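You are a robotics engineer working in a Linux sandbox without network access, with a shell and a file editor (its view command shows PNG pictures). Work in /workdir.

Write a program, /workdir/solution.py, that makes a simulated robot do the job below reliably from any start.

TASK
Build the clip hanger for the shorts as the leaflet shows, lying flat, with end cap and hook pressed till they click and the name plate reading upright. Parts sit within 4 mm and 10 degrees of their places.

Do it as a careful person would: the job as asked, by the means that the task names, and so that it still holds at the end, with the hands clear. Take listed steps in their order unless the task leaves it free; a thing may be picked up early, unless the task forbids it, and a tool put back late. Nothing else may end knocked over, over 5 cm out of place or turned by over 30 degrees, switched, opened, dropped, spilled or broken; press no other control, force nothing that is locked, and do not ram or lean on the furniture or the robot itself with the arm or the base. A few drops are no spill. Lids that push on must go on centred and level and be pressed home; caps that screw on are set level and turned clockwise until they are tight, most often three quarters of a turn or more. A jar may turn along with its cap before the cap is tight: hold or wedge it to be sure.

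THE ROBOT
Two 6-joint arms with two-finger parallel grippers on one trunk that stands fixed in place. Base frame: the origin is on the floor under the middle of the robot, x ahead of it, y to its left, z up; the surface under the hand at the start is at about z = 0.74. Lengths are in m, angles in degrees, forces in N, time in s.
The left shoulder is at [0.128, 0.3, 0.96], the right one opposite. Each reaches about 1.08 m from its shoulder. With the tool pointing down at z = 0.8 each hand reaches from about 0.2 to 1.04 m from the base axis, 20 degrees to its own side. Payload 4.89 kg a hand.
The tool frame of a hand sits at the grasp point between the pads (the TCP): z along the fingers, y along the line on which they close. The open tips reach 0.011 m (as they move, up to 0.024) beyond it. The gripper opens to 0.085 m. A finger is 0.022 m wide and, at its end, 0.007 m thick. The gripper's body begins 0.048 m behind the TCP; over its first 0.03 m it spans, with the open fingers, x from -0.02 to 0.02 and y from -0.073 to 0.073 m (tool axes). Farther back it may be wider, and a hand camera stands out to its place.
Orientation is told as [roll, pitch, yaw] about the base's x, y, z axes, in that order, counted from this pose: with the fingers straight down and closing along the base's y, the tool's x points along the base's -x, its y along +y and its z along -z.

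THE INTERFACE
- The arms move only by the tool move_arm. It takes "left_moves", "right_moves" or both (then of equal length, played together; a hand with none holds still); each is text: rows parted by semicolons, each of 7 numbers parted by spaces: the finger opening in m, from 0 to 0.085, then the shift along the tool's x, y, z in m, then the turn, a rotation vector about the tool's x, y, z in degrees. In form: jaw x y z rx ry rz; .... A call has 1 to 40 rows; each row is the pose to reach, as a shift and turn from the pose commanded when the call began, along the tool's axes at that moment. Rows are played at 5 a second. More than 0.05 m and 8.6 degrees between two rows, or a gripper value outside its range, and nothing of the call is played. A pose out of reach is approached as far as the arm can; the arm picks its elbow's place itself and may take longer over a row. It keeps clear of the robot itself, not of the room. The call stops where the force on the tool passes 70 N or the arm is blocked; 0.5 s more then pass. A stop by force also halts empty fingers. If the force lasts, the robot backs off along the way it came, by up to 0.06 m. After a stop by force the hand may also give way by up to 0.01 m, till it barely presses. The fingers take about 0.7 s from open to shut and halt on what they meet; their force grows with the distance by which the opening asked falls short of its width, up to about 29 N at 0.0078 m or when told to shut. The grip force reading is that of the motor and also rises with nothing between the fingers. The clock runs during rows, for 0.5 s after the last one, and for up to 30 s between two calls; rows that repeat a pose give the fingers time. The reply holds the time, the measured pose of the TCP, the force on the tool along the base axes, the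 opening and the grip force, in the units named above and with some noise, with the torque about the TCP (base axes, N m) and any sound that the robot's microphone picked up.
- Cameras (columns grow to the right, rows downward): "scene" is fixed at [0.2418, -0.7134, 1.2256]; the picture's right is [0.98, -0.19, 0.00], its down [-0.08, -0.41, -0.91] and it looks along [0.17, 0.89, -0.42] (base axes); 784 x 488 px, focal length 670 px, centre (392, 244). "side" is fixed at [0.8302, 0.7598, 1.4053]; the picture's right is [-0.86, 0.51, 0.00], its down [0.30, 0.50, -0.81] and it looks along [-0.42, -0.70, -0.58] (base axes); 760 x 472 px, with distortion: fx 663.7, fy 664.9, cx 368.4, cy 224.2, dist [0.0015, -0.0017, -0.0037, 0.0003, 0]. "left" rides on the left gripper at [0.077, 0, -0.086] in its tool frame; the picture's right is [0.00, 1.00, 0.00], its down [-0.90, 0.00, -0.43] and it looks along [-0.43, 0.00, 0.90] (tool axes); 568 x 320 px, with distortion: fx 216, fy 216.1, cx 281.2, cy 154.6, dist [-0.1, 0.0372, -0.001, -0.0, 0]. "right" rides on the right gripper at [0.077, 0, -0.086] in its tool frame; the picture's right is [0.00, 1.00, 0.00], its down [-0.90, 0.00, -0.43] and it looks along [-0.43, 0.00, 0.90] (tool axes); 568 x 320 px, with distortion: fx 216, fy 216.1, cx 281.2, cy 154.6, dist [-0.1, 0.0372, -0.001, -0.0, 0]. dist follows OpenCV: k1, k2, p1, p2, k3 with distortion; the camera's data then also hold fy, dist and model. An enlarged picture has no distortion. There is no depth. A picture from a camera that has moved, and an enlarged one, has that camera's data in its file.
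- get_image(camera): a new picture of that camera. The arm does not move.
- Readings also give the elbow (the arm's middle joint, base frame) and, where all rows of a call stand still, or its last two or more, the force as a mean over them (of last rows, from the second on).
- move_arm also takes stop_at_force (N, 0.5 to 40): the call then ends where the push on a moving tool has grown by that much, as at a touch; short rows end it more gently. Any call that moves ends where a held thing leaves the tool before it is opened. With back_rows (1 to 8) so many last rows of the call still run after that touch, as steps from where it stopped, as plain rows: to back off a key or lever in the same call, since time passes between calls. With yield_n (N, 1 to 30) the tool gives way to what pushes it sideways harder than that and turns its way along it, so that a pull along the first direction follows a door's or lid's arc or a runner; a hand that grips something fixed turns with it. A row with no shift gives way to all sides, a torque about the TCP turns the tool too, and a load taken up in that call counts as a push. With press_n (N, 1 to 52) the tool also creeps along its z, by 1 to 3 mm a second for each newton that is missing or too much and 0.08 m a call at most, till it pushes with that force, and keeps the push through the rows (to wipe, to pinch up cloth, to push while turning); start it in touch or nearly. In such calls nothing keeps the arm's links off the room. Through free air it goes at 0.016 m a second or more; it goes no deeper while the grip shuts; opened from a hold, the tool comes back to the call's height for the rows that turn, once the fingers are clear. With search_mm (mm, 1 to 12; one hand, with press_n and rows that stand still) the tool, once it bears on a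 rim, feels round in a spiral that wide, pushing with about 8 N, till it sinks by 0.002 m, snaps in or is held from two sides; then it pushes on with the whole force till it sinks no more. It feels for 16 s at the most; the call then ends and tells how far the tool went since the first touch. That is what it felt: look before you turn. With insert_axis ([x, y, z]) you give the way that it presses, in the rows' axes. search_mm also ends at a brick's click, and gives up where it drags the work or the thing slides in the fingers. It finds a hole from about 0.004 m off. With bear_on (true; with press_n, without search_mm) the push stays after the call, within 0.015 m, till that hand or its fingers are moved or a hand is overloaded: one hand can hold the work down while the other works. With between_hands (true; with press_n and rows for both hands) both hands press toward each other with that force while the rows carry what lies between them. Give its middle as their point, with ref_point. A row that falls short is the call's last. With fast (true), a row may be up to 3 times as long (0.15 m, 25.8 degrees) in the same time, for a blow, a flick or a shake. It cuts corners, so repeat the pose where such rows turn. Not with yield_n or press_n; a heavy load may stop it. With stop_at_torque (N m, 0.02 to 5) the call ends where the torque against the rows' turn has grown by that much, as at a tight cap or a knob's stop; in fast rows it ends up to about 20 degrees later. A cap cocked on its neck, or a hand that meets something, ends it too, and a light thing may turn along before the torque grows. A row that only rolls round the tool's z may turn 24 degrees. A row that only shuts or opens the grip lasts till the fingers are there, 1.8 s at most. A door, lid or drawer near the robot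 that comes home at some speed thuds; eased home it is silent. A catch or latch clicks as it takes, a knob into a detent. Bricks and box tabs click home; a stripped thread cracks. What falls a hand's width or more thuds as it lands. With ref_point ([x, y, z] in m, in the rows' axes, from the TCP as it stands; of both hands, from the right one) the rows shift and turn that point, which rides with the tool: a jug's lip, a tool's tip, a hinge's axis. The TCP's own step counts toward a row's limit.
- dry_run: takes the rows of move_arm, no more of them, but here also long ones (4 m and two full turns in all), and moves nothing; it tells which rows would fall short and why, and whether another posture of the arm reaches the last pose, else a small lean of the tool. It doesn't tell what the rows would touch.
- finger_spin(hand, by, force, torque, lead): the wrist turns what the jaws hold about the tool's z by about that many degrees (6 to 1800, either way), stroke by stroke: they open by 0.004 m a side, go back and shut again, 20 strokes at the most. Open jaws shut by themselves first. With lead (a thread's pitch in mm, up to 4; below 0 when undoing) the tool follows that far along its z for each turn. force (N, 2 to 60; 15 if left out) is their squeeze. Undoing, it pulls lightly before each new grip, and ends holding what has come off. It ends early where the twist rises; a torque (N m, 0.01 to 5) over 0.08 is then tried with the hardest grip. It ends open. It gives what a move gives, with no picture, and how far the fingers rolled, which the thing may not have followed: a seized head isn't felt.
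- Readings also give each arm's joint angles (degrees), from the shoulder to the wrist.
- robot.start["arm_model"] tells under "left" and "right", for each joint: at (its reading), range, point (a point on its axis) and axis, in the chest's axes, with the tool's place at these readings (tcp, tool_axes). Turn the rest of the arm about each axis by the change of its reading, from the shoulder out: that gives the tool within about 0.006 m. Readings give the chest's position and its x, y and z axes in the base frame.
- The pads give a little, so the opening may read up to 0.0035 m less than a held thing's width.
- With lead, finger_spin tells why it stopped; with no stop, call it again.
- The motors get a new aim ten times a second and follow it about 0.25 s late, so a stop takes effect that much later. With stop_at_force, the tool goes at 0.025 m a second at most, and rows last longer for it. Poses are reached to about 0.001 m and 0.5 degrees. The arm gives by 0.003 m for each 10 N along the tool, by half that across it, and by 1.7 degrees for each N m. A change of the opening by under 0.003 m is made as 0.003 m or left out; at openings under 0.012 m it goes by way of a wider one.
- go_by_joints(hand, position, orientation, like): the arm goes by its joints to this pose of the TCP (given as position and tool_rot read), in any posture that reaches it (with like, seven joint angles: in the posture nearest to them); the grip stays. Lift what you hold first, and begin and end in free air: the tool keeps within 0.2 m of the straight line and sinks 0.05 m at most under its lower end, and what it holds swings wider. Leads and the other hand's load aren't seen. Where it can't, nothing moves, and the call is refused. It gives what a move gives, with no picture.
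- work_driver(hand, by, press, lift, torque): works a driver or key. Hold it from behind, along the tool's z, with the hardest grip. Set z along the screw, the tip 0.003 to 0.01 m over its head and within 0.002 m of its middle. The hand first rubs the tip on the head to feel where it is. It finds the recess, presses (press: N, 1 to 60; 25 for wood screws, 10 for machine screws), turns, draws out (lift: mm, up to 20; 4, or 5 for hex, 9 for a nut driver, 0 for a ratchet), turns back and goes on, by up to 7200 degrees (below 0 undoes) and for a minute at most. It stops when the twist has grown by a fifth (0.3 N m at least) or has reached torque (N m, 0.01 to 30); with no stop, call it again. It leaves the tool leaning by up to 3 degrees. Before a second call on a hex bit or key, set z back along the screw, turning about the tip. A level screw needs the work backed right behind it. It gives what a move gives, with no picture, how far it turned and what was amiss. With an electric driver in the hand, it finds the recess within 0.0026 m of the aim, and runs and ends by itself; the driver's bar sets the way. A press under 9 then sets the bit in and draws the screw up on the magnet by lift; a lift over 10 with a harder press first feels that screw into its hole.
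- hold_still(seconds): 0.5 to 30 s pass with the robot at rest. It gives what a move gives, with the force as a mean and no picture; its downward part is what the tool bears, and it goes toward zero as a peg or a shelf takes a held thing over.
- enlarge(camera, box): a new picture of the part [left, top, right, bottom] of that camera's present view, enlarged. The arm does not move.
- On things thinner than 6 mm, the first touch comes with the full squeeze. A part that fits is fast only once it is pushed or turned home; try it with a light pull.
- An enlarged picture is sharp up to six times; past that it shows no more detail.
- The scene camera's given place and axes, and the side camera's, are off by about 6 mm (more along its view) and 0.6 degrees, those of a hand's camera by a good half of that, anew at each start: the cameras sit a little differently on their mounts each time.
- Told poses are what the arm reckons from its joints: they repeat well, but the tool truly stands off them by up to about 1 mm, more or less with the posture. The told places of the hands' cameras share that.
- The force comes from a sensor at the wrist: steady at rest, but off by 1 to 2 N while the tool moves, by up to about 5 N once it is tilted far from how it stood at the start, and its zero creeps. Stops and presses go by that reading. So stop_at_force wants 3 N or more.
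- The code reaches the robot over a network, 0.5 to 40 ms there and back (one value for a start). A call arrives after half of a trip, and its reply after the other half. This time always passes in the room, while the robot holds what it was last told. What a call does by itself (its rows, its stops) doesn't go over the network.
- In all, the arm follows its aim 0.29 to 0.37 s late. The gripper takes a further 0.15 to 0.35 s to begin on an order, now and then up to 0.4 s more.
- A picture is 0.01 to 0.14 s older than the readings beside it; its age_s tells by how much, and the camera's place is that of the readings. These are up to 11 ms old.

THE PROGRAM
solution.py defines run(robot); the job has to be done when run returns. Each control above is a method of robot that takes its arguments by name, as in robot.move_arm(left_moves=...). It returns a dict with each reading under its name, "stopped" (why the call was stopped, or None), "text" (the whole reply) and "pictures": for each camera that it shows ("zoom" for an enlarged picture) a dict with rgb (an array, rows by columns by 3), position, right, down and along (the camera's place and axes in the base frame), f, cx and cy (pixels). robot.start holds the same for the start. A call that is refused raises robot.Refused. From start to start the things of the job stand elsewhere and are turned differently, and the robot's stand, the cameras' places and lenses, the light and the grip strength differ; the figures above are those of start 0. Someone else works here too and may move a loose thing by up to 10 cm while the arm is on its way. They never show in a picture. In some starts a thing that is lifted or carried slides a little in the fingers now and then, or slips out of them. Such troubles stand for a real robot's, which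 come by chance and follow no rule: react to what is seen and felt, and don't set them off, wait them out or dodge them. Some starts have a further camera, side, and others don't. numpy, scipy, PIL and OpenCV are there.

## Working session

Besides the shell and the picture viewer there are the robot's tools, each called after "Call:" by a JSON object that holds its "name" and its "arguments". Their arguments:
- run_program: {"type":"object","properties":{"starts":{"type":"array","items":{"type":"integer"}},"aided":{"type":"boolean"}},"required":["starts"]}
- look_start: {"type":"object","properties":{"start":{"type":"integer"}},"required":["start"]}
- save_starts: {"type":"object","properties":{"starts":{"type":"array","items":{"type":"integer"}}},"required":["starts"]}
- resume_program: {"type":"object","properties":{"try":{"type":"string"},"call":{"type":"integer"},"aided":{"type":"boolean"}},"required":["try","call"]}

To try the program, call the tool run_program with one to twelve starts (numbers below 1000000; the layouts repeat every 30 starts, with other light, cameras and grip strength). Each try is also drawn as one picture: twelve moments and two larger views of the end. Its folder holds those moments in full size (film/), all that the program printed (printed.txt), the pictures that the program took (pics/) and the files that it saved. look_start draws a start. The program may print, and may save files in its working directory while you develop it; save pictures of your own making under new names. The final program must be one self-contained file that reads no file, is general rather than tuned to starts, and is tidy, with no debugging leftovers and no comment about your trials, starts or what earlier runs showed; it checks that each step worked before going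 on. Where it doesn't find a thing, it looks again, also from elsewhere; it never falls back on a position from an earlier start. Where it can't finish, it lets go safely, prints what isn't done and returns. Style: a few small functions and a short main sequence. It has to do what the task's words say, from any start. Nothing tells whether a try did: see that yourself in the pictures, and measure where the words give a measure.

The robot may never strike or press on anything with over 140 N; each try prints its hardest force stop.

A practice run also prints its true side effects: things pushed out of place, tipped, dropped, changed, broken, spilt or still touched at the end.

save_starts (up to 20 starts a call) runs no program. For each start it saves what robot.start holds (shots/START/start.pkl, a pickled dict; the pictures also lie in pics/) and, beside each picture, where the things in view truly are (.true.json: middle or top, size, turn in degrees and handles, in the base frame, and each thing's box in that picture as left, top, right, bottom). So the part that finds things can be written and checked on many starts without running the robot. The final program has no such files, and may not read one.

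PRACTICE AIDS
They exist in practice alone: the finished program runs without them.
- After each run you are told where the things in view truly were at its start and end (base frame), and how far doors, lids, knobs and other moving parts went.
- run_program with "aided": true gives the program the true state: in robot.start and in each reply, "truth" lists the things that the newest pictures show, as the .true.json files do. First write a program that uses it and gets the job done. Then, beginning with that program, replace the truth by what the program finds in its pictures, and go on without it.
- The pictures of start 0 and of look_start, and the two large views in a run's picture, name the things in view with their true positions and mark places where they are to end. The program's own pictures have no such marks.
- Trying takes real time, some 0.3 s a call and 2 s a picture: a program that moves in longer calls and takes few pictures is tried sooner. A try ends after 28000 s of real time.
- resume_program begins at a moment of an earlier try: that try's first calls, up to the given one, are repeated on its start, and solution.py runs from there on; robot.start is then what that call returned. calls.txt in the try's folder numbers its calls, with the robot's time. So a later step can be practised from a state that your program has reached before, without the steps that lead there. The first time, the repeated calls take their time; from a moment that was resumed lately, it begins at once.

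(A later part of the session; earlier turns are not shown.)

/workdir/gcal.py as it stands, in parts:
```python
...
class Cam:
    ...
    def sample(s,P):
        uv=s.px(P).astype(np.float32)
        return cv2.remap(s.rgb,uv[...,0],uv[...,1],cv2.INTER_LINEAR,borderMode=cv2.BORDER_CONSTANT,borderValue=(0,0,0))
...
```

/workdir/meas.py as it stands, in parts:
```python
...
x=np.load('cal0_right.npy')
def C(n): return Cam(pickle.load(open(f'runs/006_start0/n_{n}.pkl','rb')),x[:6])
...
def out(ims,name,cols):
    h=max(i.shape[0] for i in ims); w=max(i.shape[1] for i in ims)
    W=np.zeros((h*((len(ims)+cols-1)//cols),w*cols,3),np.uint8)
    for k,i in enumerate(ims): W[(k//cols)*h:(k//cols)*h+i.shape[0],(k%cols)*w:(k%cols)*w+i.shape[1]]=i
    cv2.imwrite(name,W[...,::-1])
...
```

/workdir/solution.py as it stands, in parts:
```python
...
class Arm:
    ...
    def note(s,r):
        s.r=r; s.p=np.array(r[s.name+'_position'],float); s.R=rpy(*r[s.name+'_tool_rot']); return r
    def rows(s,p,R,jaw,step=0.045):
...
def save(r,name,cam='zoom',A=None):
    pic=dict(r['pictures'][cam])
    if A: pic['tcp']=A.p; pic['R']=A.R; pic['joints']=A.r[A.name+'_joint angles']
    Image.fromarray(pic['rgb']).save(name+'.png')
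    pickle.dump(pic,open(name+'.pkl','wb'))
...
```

View /workdir/pics/m.png

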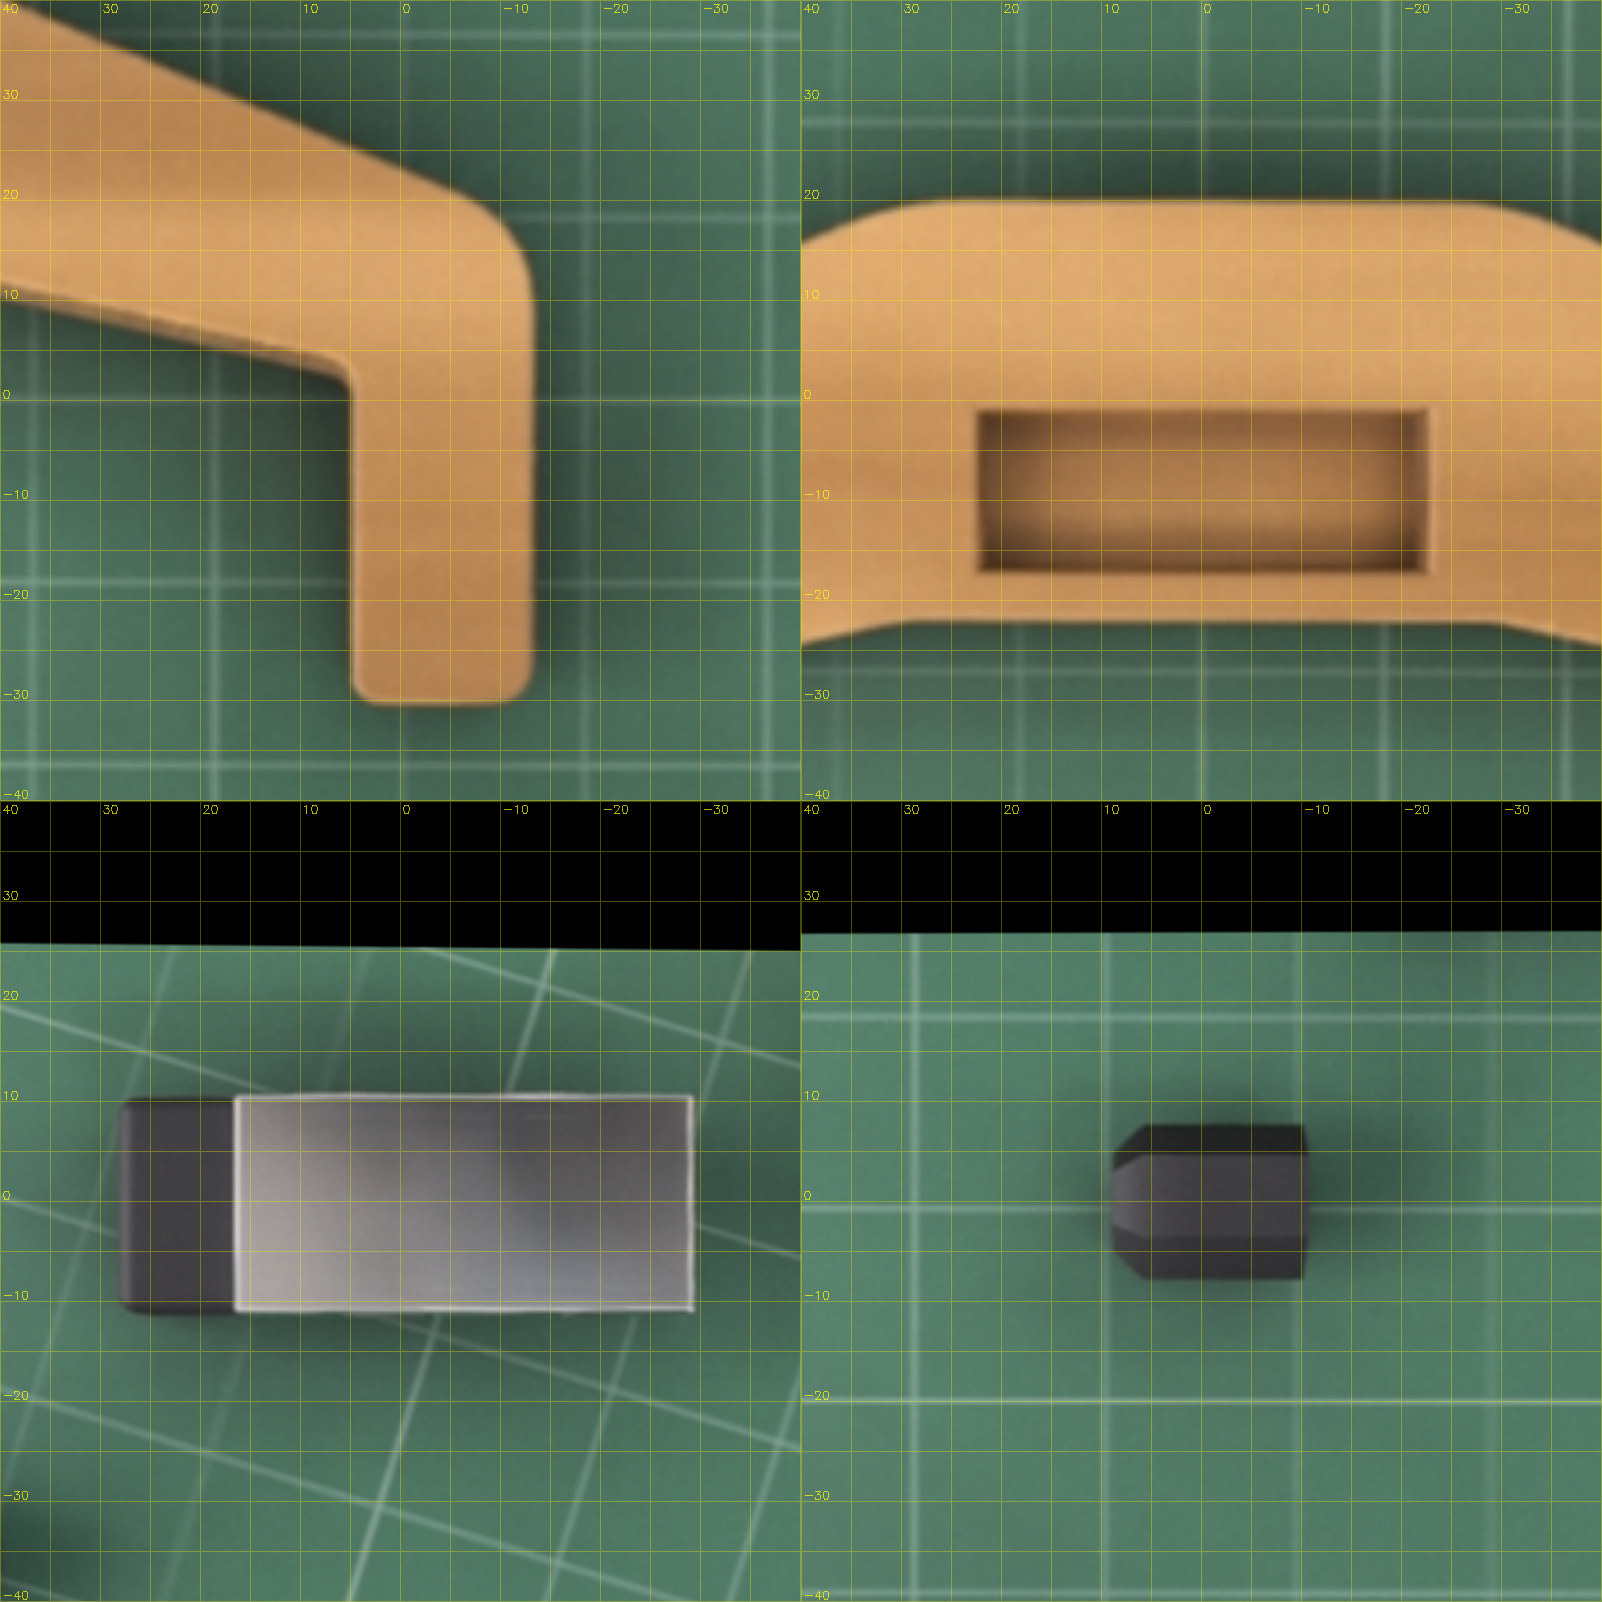

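```bash
cd /workdir; cat > meas2.py <<'EOF'
from meas import *
def vview(cam,o,u,half,res=0.0001):
    us=np.arange(-half[0],half[0],res); zs=np.arange(half[1],-half[1],-res)
    Z,U=np.meshgrid(zs,us,indexing='ij'); P=np.array(o)+U[...,None]*np.array(u)+Z[...,None]*[0,0,1]
    im=cam.sample(P).clip(0,255); im=(255*(im/255)**0.6).astype(np.uint8).copy(); o=im.copy()
    for t in np.arange(-0.2,0.2,0.005):
        i=int(round((half[1]-t)/res)); j=int(round((half[0]+t)/res))
        cv2.line(o,(0,i),(im.shape[1],i),(255,255,0),1); cv2.line(o,(j,0),(j,im.shape[0]),(255,255,0),1)
        cv2.putText(im,'%d'%round(t*1000),(2,i-2),0,0.4,(255,255,0)); cv2.putText(im,'%d'%round(t*1000),(j+2,12),0,0.4,(255,255,0))
    return cv2.addWeighted(im,0.7,o,0.3,0)
a=np.radians(17.3); ex=np.array([np.cos(a),np.sin(a),0]); ey=np.array([-np.sin(a),np.cos(a),0])
c=np.array([0.373,0.288,0.754])-0.0002*ex-0.0005*ey
def C5(n): return Cam(pickle.load(open(f'runs/005_start0/{n}.pkl','rb')),x[:6])
out([vview(C('clipside'),c-0.011*ex,ey,(0.04,0.015)),vview(C('legside'),(0.40,-0.0732,0.754),(1,0,0),(0.04,0.015)),
 vview(C('capside'),(0.322,0.3195,0.754),(1,0,0),(0.04,0.015)),vview(C5('cube'),(0.402,-0.16,0.754),(0,1,0),(0.04,0.015)),
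 vview(C5('hookhole'),(0.49,0.08,0.754),(0,1,0),(0.04,0.015)),vview(C5('sleeveR'),(0.313,-0.001,0.754),(1,0,0),(0.04,0.015)),
 vview(C5('hookhole'),(0.4528,0.08,0.754),(0,1,0),(0.04,0.015))],'pics/m.png',2)
EOF
python3 meas2.py
```

```text
(no output)
```

View /workdir/pics/m2.png

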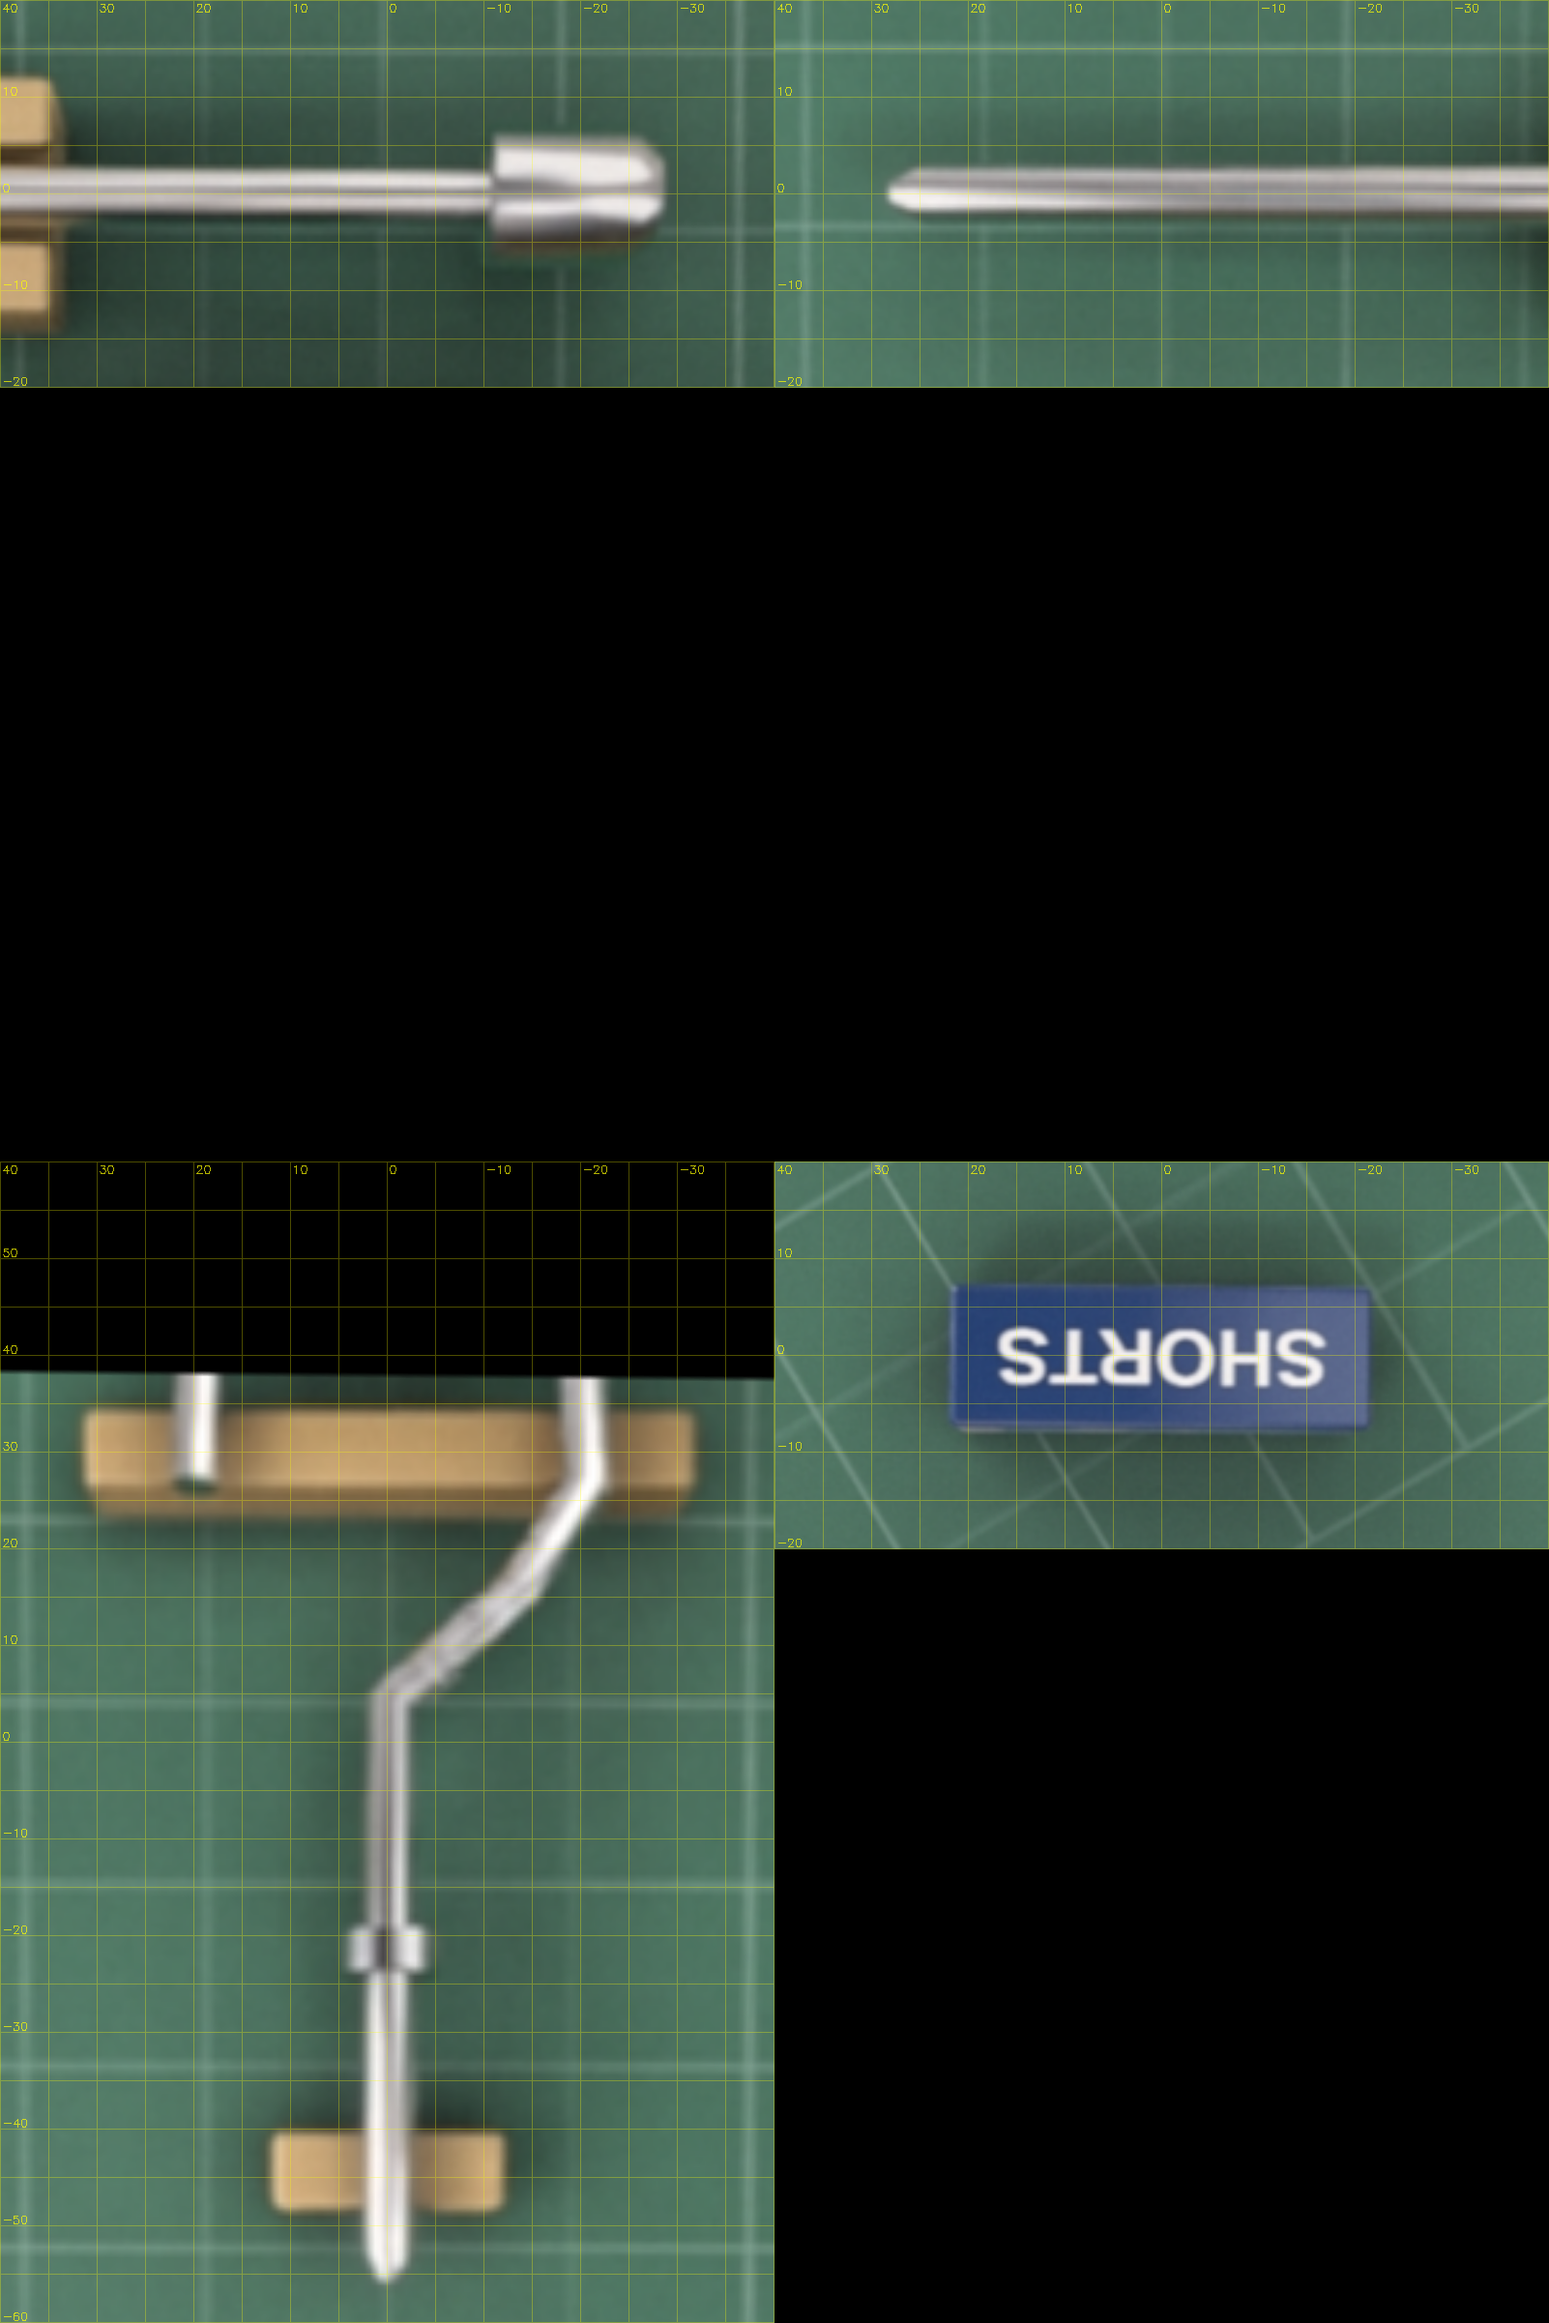

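View /workdir/pics/m.png

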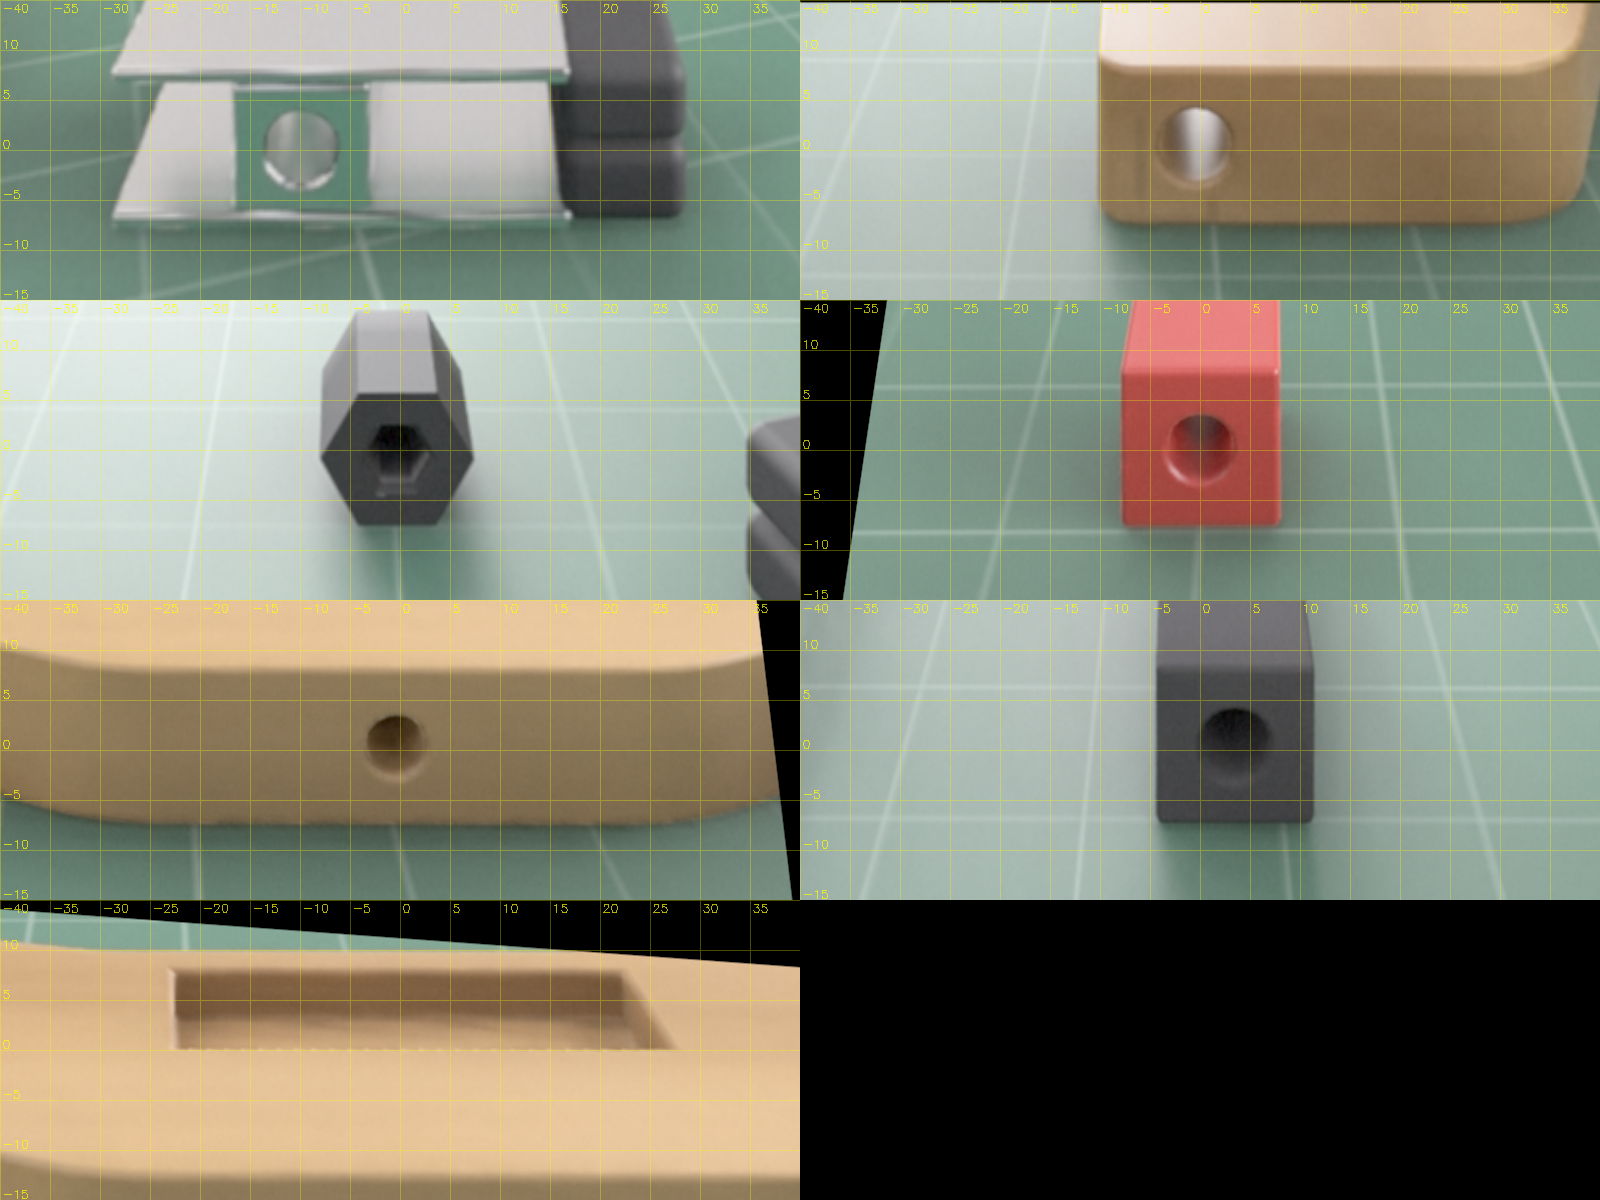

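```bash
cd /workdir; mkdir -p src; cat > src/a_core.py <<'EOF'
"""Builds the clip hanger of the leaflet, lying flat on the green mat.

A pose is [x, y, z, yaw]: the middle of a part's underside (of a wire: of its axis) and its
turn in degrees. In the finished hanger all parts have the frame's yaw; the frame's own x
points to the hook and its y to the end cap.
"""
from dataclasses import dataclass

import cv2
import numpy as np
from scipy.ndimage import gaussian_filter1d
from scipy.optimize import least_squares
from scipy.spatial.transform import Rotation

MM = 0.001
UP = np.array([0.0, 0.0, 1.0])
TABLE = 0.74                    # about where the work surface is
TIP = 0.024                     # from the TCP to the tips of nearly shut fingers
OPEN = 0.085
GRID = 0.02                     # spacing of the lines on the mat
MAT_RGB = np.array([75.0, 115.0, 95.0])


class Trouble(Exception):
    """A step did not go as planned."""


# ---------------------------------------------------------------- geometry

def turn(yaw, tilt=(0, 0)):
    """Turns about z, then leans about the base's x and y (degrees)."""
    return (Rotation.from_rotvec([*tilt, 0], degrees=True) * Rotation.from_euler("z", yaw, degrees=True)).as_matrix()


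def wrap(angle, period=360):
    return (angle + period / 2) % period - period / 2


def at(pose, point):
    """Points given in a pose's own axes, in the base frame."""
    return pose[:3] + np.asarray(point, float) @ turn(pose[3]).T


def within(pose, point):
    """Points of the base frame in a pose's own axes."""
    return (np.asarray(point)[..., :3] - pose[:3]) @ turn(pose[3])


def shifted(pose, x=0.0, y=0.0, z=0.0, yaw=0.0):
    """A pose moved along its own axes (mm) and turned."""
    return np.array([*at(pose, np.array([x, y, z]) * MM), pose[3] + yaw])


def polygon(*corners):
    """Corners in mm, counterclockwise, as points in m."""
    return np.array([[x, y, 0] for x, y in corners]) * MM


def box(x0, x1, y0, y1):
    return polygon((x0, y0), (x1, y0), (x1, y1), (x0, y1))


def wire(half, *path):
    """Outline of a band of this half width along a path (mm)."""
    path = np.array(path, float)
    steps = np.diff(path, axis=0)
    sides = steps[:, ::-1] * [1, -1] / np.linalg.norm(steps, axis=1)[:, None]
    mitre = np.vstack([sides[:1], sides]) + np.vstack([sides, sides[-1:]])
    mitre *= 2 * half / (mitre ** 2).sum(axis=1)[:, None]
    return polygon(*(path + mitre), *(path - mitre)[::-1])


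def raster(pose, half_x, half_y, step):
    """A level field of points round a pose: rows run along its x, columns along its y."""
    x, y = np.meshgrid(*(np.arange(-round(h / step), round(h / step) + 1) * step for h in (half_x, half_y)), indexing="ij")
    return at(pose, np.dstack([x, y, 0 * x]))


# ---------------------------------------------------------------- pictures

class View:
    """A picture, its colours evened out by the mat's, and its camera as corrected by `mount`."""

    def __init__(self, picture, mount=np.zeros(6)):
        self.picture = picture
        rgb = picture["rgb"].astype(np.float32)
        green = (rgb[..., 1] > 1.15 * rgb[..., 0] + 3) & (rgb[..., 1] > rgb[..., 2])
        self.rgb = rgb * (MAT_RGB / np.median(rgb[green], axis=0)).astype(np.float32) if green.mean() > 0.03 else rgb
        self.told = Rotation.from_matrix(np.array([picture[k] for k in ("right", "down", "along")]).T).as_matrix()
        self.centre = np.array([picture["cx"], picture["cy"]])
        self.correct(mount)

    def correct(self, mount):
        self.eye = self.picture["position"] + self.told @ mount[:3]
        self.axes = self.told @ Rotation.from_rotvec(mount[3:6]).as_matrix()
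        return self

    def pixels(self, points):
        rays = (points - self.eye) @ self.axes
        return self.centre + self.picture["f"] * rays[..., :2] / rays[..., 2:]

    def ground(self, pixels, z):
        rays = np.insert((pixels - self.centre) / self.picture["f"], 2, 1, axis=-1) @ self.axes.T
        return self.eye + rays * (z - self.eye[2]) / rays[..., 2:]

    def sample(self, points):
        """Colours at a 2-d field of points; NaN outside the picture."""
        return cv2.remap(self.rgb, self.pixels(points).astype(np.float32), None, cv2.INTER_LINEAR, borderValue=[np.nan] * 3)


def mosaic(views, points):
    """Colours at the points, each from the view that looks most straight down on it."""
    colours = np.array([view.sample(points) for view in views])
    slant = np.array([np.linalg.norm(points - view.eye, axis=-1) for view in views]) + np.isnan(colours[..., 0])
    return np.take_along_axis(colours, slant.argmin(axis=0)[None, ..., None], 0)[0]


def likeness(colours, colour):
    """How well each pixel matches a kind of surface, 0 to 1."""
    r, g, b = np.moveaxis(np.log(colours + 8), -1, 0)

    def over(value, limit, soft):
        return np.nan_to_num(np.clip((value - limit) / soft + 0.5, 0, 1))

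    grey = over(r - g, -0.13, 0.12) * over(b - r, -0.14, 0.08) * over(r - b, -0.25, 0.1)
    return {"mat": over(g - r, 0.13, 0.12) * over(g - b, 0.02, 0.06),
            "wood": over(r - b, 0.42, 0.2) * over(g - r, -0.6, 0.1),
            "red": over(r - g, 0.7, 0.2),
            "blue": over(b - g, 0.13, 0.1) * over(b - r, 0.25, 0.1),
            "grey": grey,
            "black": grey * over(-g, -4.65, 0.3),
            "metal": grey * over(g, 4.4, 0.3)}[colour].astype(np.float32)


def grid_lines(view, mat):
    """Pixels on the mat's printed lines: those across its x, and those across its y."""
    middle = view.ground(np.array(view.rgb.shape[1::-1]) / 2, mat[2])
    step = 0.25 * MM
    points = raster(np.array([*middle, mat[3]]), 0.1, 0.1, step)
    colours = view.sample(points)
    bare = cv2.erode(likeness(cv2.blur(colours, (9, 9)), "mat"), np.ones((21, 21))) > 0.5
    light = np.log(np.nan_to_num(colours.sum(axis=-1)) + 10)
    for axis, (image, mask, field) in enumerate([(light, bare, points), (light.T, bare.T, points.swapaxes(0, 1))]):
        strips = gaussian_filter1d(image, 8, axis=1)[:, ::16]
        ridge = (gaussian_filter1d(strips, 2, axis=0) - gaussian_filter1d(strips, 8, axis=0)) * mask[:, ::16]
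        before, here, after = ridge[:-2], ridge[1:-1], ridge[2:]
        peak = (here > before) & (here >= after) & (here > 0.015) & (before * after > 0)
        shift = (before - after)[peak] / (before - 2 * here + after)[peak] / 2
        yield view.pixels(field[1:-1, ::16][peak] + np.outer(shift * step, turn(mat[3])[:, axis]))


def fit_mount(views, mat):
    """The camera's error on its mount, and the mat's height, that put all views' lines on one grid."""
    lines = [list(grid_lines(view, mat)) for view in views]

    def across(guess):
        plane = np.array([*mat[:2], guess[6], mat[3] + np.degrees(guess[7])])
        return [np.concatenate([within(plane, view.correct(guess).ground(seen[axis], plane[2]))[:, axis]
                                for view, seen in zip(views, lines)]) for axis in (0, 1)]

    def phases(guess):
        return np.array([np.exp(2j * np.pi * values / GRID).mean() for values in across(guess)])

    def misfit(guess):
        return np.concatenate([wrap(values - start, GRID) for values, start in zip(across(guess), guess[8:])]) / MM

    shifts = np.arange(-12, 13, 2) * MM
    guess = max((np.array([a, b, 0, 0, 0, 0, mat[2], 0]) for a in shifts for b in shifts), key=lambda g: abs(phases(g)).sum())
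    guess = np.append(guess, np.angle(phases(guess)) / (2 * np.pi) * GRID)
    for scale in (3, 1, 0.3):
        guess = least_squares(misfit, guess, loss="cauchy", f_scale=scale, x_scale=MM).x
    if np.median(abs(misfit(guess))) > 0.35:
        raise Trouble("the camera could not be set by the mat's grid")
    return guess[:6], guess[6]


# ---------------------------------------------------------------- arms

class Arm:
    """One arm. Its place is that of the fingertips' middle; yaw 0 closes along y, camera toward the robot."""

    def __init__(self, robot, name):
        self.robot, self.name, self.side = robot, name, 1 if name == "left" else -1
        self.reply, self.jaw, self.mount = robot.start, OPEN, np.zeros(6)
        self.tcp, self.axes = self.measured()
        self.yaw, self.tilt = self.read("tool_rot")[2], np.zeros(2)
        self.lens = robot.start["pictures"][name]
        self.eye = (self.lens["position"] - self.tcp) @ self.axes
        self.sight = self.axes.T @ View(self.lens).axes
        self.root = np.array(robot.start["arm_model"][name]["point"][0][:2]) + robot.start["chest position"][:2]

    def read(self, what):
        return np.array(self.reply[f"{self.name}_{what}"], float)

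    def measured(self):
        rotation = Rotation.from_euler("xyz", self.read("tool_rot"), degrees=True).as_matrix()
        return self.read("position"), rotation @ np.diag([-1.0, 1, -1])

    @property
    def pose(self):
        return np.array([*(self.tcp + TIP * self.axes[:, 2]), self.yaw])

    def slack(self, pose):
        """Degrees by which the wrist could still turn at this pose."""
        x, y = pose[:2] - self.root
        heading = np.degrees(np.arctan2(y, x) + self.side * np.arcsin(min(1, 0.134 / np.hypot(x, y))))
        return 175 - abs(pose[3] - heading)

    def move(self, pose, jaw=None, tilt=(0, 0), step=0.04, rest=1, loaded=False, **options):
        """Goes straight to a pose. Tells why the call was stopped, if it was."""
        self.jaw = self.jaw if jaw is None else jaw
        start, end = np.append(self.pose, self.tilt), np.append(pose, tilt)
        count = int(np.ceil(max(np.linalg.norm(end[:3] - start[:3]) / step, np.linalg.norm(end[3:] - start[3:]) / 7, 1)))
        path = [start + (end - start) * k / count for k in [*range(1, count + 1)] + [count] * rest]
        for first in range(0, len(path), 40):
            rows = []
            for point in path[first:first + 40]:
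                axes = turn(point[3], point[4:]) @ np.diag([-1.0, 1, -1])
                tcp = point[:3] - TIP * axes[:, 2]
                rows.append([self.jaw, *(tcp - self.tcp) @ self.axes, *Rotation.from_matrix(self.axes.T @ axes).as_rotvec(degrees=True)])
            text = ";".join(" ".join(f"{value:.5f}" for value in row) for row in rows)
            self.reply = self.robot.move_arm(**{f"{self.name}_moves": text}, **options)
            self.follow(tcp, axes, point, 1 if self.reply["stopped"] else 0 if loaded or first + 40 < len(path) else 0.3)
            if self.reply["stopped"]:
                return self.reply["stopped"]
        return None

    def follow(self, tcp, axes, point, trust):
        """Keeps track of the commanded pose, from which the next rows count, by blending the readings in."""
        real_tcp, real_axes = self.measured()
        error = Rotation.from_matrix(real_axes @ axes.T).as_rotvec(degrees=True)
        if trust and (np.linalg.norm(real_tcp - tcp) > 3 * MM or np.linalg.norm(error) > 1.5):
            trust = 1
        self.tcp = tcp + trust * (real_tcp - tcp)
        self.axes = Rotation.from_rotvec(trust * error, degrees=True).as_matrix() @ axes
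        self.yaw, self.tilt = point[3] + trust * error[2], point[4:] + trust * error[:2]

    def reach(self, pose, **options):
        """A move through free air, which has to arrive."""
        stopped = self.move(pose, **options)
        if stopped or np.linalg.norm(self.pose[:3] - pose[:3]) > 4 * MM:
            raise Trouble(f"the {self.name} hand did not get to {np.round(pose, 3)}: {stopped}")

    def travel(self, pose, height, **options):
        """Up to this height if lower, across, and down to the pose."""
        if self.pose[2] < height - MM:
            self.reach(np.array([*self.pose[:2], height, self.yaw]), tilt=self.tilt, rest=0)
        self.reach(np.array([*pose[:2], max(height, pose[2]), pose[3]]), **options)
        if pose[2] < height:
            self.reach(pose, **options)

    def picture(self, points=None):
        """An enlarged picture of these points, or of all that lies above the fingers in the view."""
        height, width = self.lens["rgb"].shape[:2]
        corners = np.array([[0.17 * width, 0], [0.83 * width, 0.6 * height]])
        if points is not None:
            rays = (points - self.tcp - self.axes @ self.eye) @ self.axes @ self.sight
            lens = np.array([[self.lens["f"], 0, self.lens["cx"]], [0, self.lens["f"], self.lens["cy"]], [0, 0, 1]])
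            pixels = cv2.projectPoints(rays - self.mount[:3], np.zeros(3), np.zeros(3), lens, np.array(self.lens.get("dist", np.zeros(5))))[0][:, 0]
            corners = np.array([np.clip(pixels.min(axis=0), 0, [width - 40, height - 40]), np.clip(pixels.max(axis=0), 40, [width, height])])
        reply = self.robot.enlarge(camera=self.name, box=[int(value) for value in corners.ravel()])
        return View(reply["pictures"]["zoom"], self.mount)

    def hover(self, spot, height, slant=12, tilt=(0, 0)):
        """Puts the camera this high over a spot, which it sees ahead at a slant; the hand takes the spot's yaw."""
        eye = at(spot, [-height * np.tan(np.radians(slant)), 0, height])
        tip = eye - turn(spot[3], tilt) @ ((self.eye - TIP * UP) * [-1, 1, -1])
        self.travel(np.append(tip, spot[3]), min(tip[2], TABLE + 0.06), jaw=OPEN, tilt=tilt, rest=2)
EOF
cat > src/t_collect.py <<'EOF'

import pickle, time
def run(robot):
    L, R = Arm(robot,'left'), Arm(robot,'right')
    D={}
    L.reach(np.array([0.42,0.5,1.0,0]))
    R.reach(np.array([0.42,0.0,1.08,0]),rest=2)
    v=R.picture(np.array([[0.25,-0.6,0.74],[0.25,0.6,0.74],[0.9,0,0.74]]))
    D['first']=v.picture
    pts=raster(np.array([0.55,0,TABLE,0]),0.4,0.6,0.004)
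    m=cv2.morphologyEx((likeness(v.sample(pts),'mat')>0.5).astype(np.uint8),cv2.MORPH_OPEN,np.ones((3,3)))>0
    q=pts[m]; mat=np.array([q[:,0].max()-0.21,(q[:,1].max()+q[:,1].min())/2,TABLE+0.006,0]); print('mat',mat)
    D['survey']=[]
    for x,y in [(-115,190),(115,190),(115,-190),(-115,-190)]:
        R.hover(shifted(mat,x,y),0.33,slant=11); D['survey'].append(R.picture().picture)
    truth={}
    def tr():
        r=robot.get_image(camera='scene')
        for t in r['truth']: truth[(t['name'],round(t['centre'][0],2),round(t['centre'][1],2))]=t
    for t in robot.start['truth']: truth[(t['name'],round(t['centre'][0],2),round(t['centre'][1],2))]=t
    for A,B in ((R,L),(L,R)):
        B.travel(np.array([0.42,B.side*0.5,1.0,0]),0.9)
        views=[]
        for yaw,h,tilt,sl in [(0,.26,0,12),(0,.17,18,0),(0,.15,-18,30),(60,.16,0,12),(-60,.16,0,12),(-120,.16,0,12)]:
            A.hover(shifted(mat,0,A.side*60,0,A.side*yaw),h,slant=sl,tilt=(0,tilt)); views.append(A.picture())
        D['cal'+A.name]=[v.picture for v in views]
        t0=time.time()
        try:
            A.mount,z=fit_mount(views,mat); print(A.name,np.round(A.mount*1000,2),z,time.time()-t0)
        except Trouble as e: print(e)
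        D['mount'+A.name]=A.mount; D['z'+A.name]=z
        B0=mat
        for t in list(truth.values()):
            n=t['name']; c=np.array(t['centre'])
            if 'board' in n or 'leaflet' in n: continue
            if (c[1]>mat[1]+0.1)!=(A is L): continue
            big=max(t['size'])
            yaw={'waistband clip':wrap(t['yaw']+90,180),'name plate':wrap(t['yaw'],180),'rod end cap':90}.get(n,0)
            spot=np.array([*c,yaw]); h=0.14 if big<0.1 else 0.2 if big<0.25 else 0.26
            try:
                A.hover(spot,h)
                s=big*500+25
                v=A.picture(at(spot,box(-s,s,-s,s) if big<0.2 else box(-70,70,-s,s)))
            except Trouble as e: print(n,e); continue
            D.setdefault('close',[]).append((t,A.name,v.picture))
    D['truth']=list(truth.values()); D['mat']=mat
    pickle.dump(D,open('data.pkl','wb'))
EOF
cat src/a_core.py src/t_collect.py > solution.py
```

```text
(no output)
```

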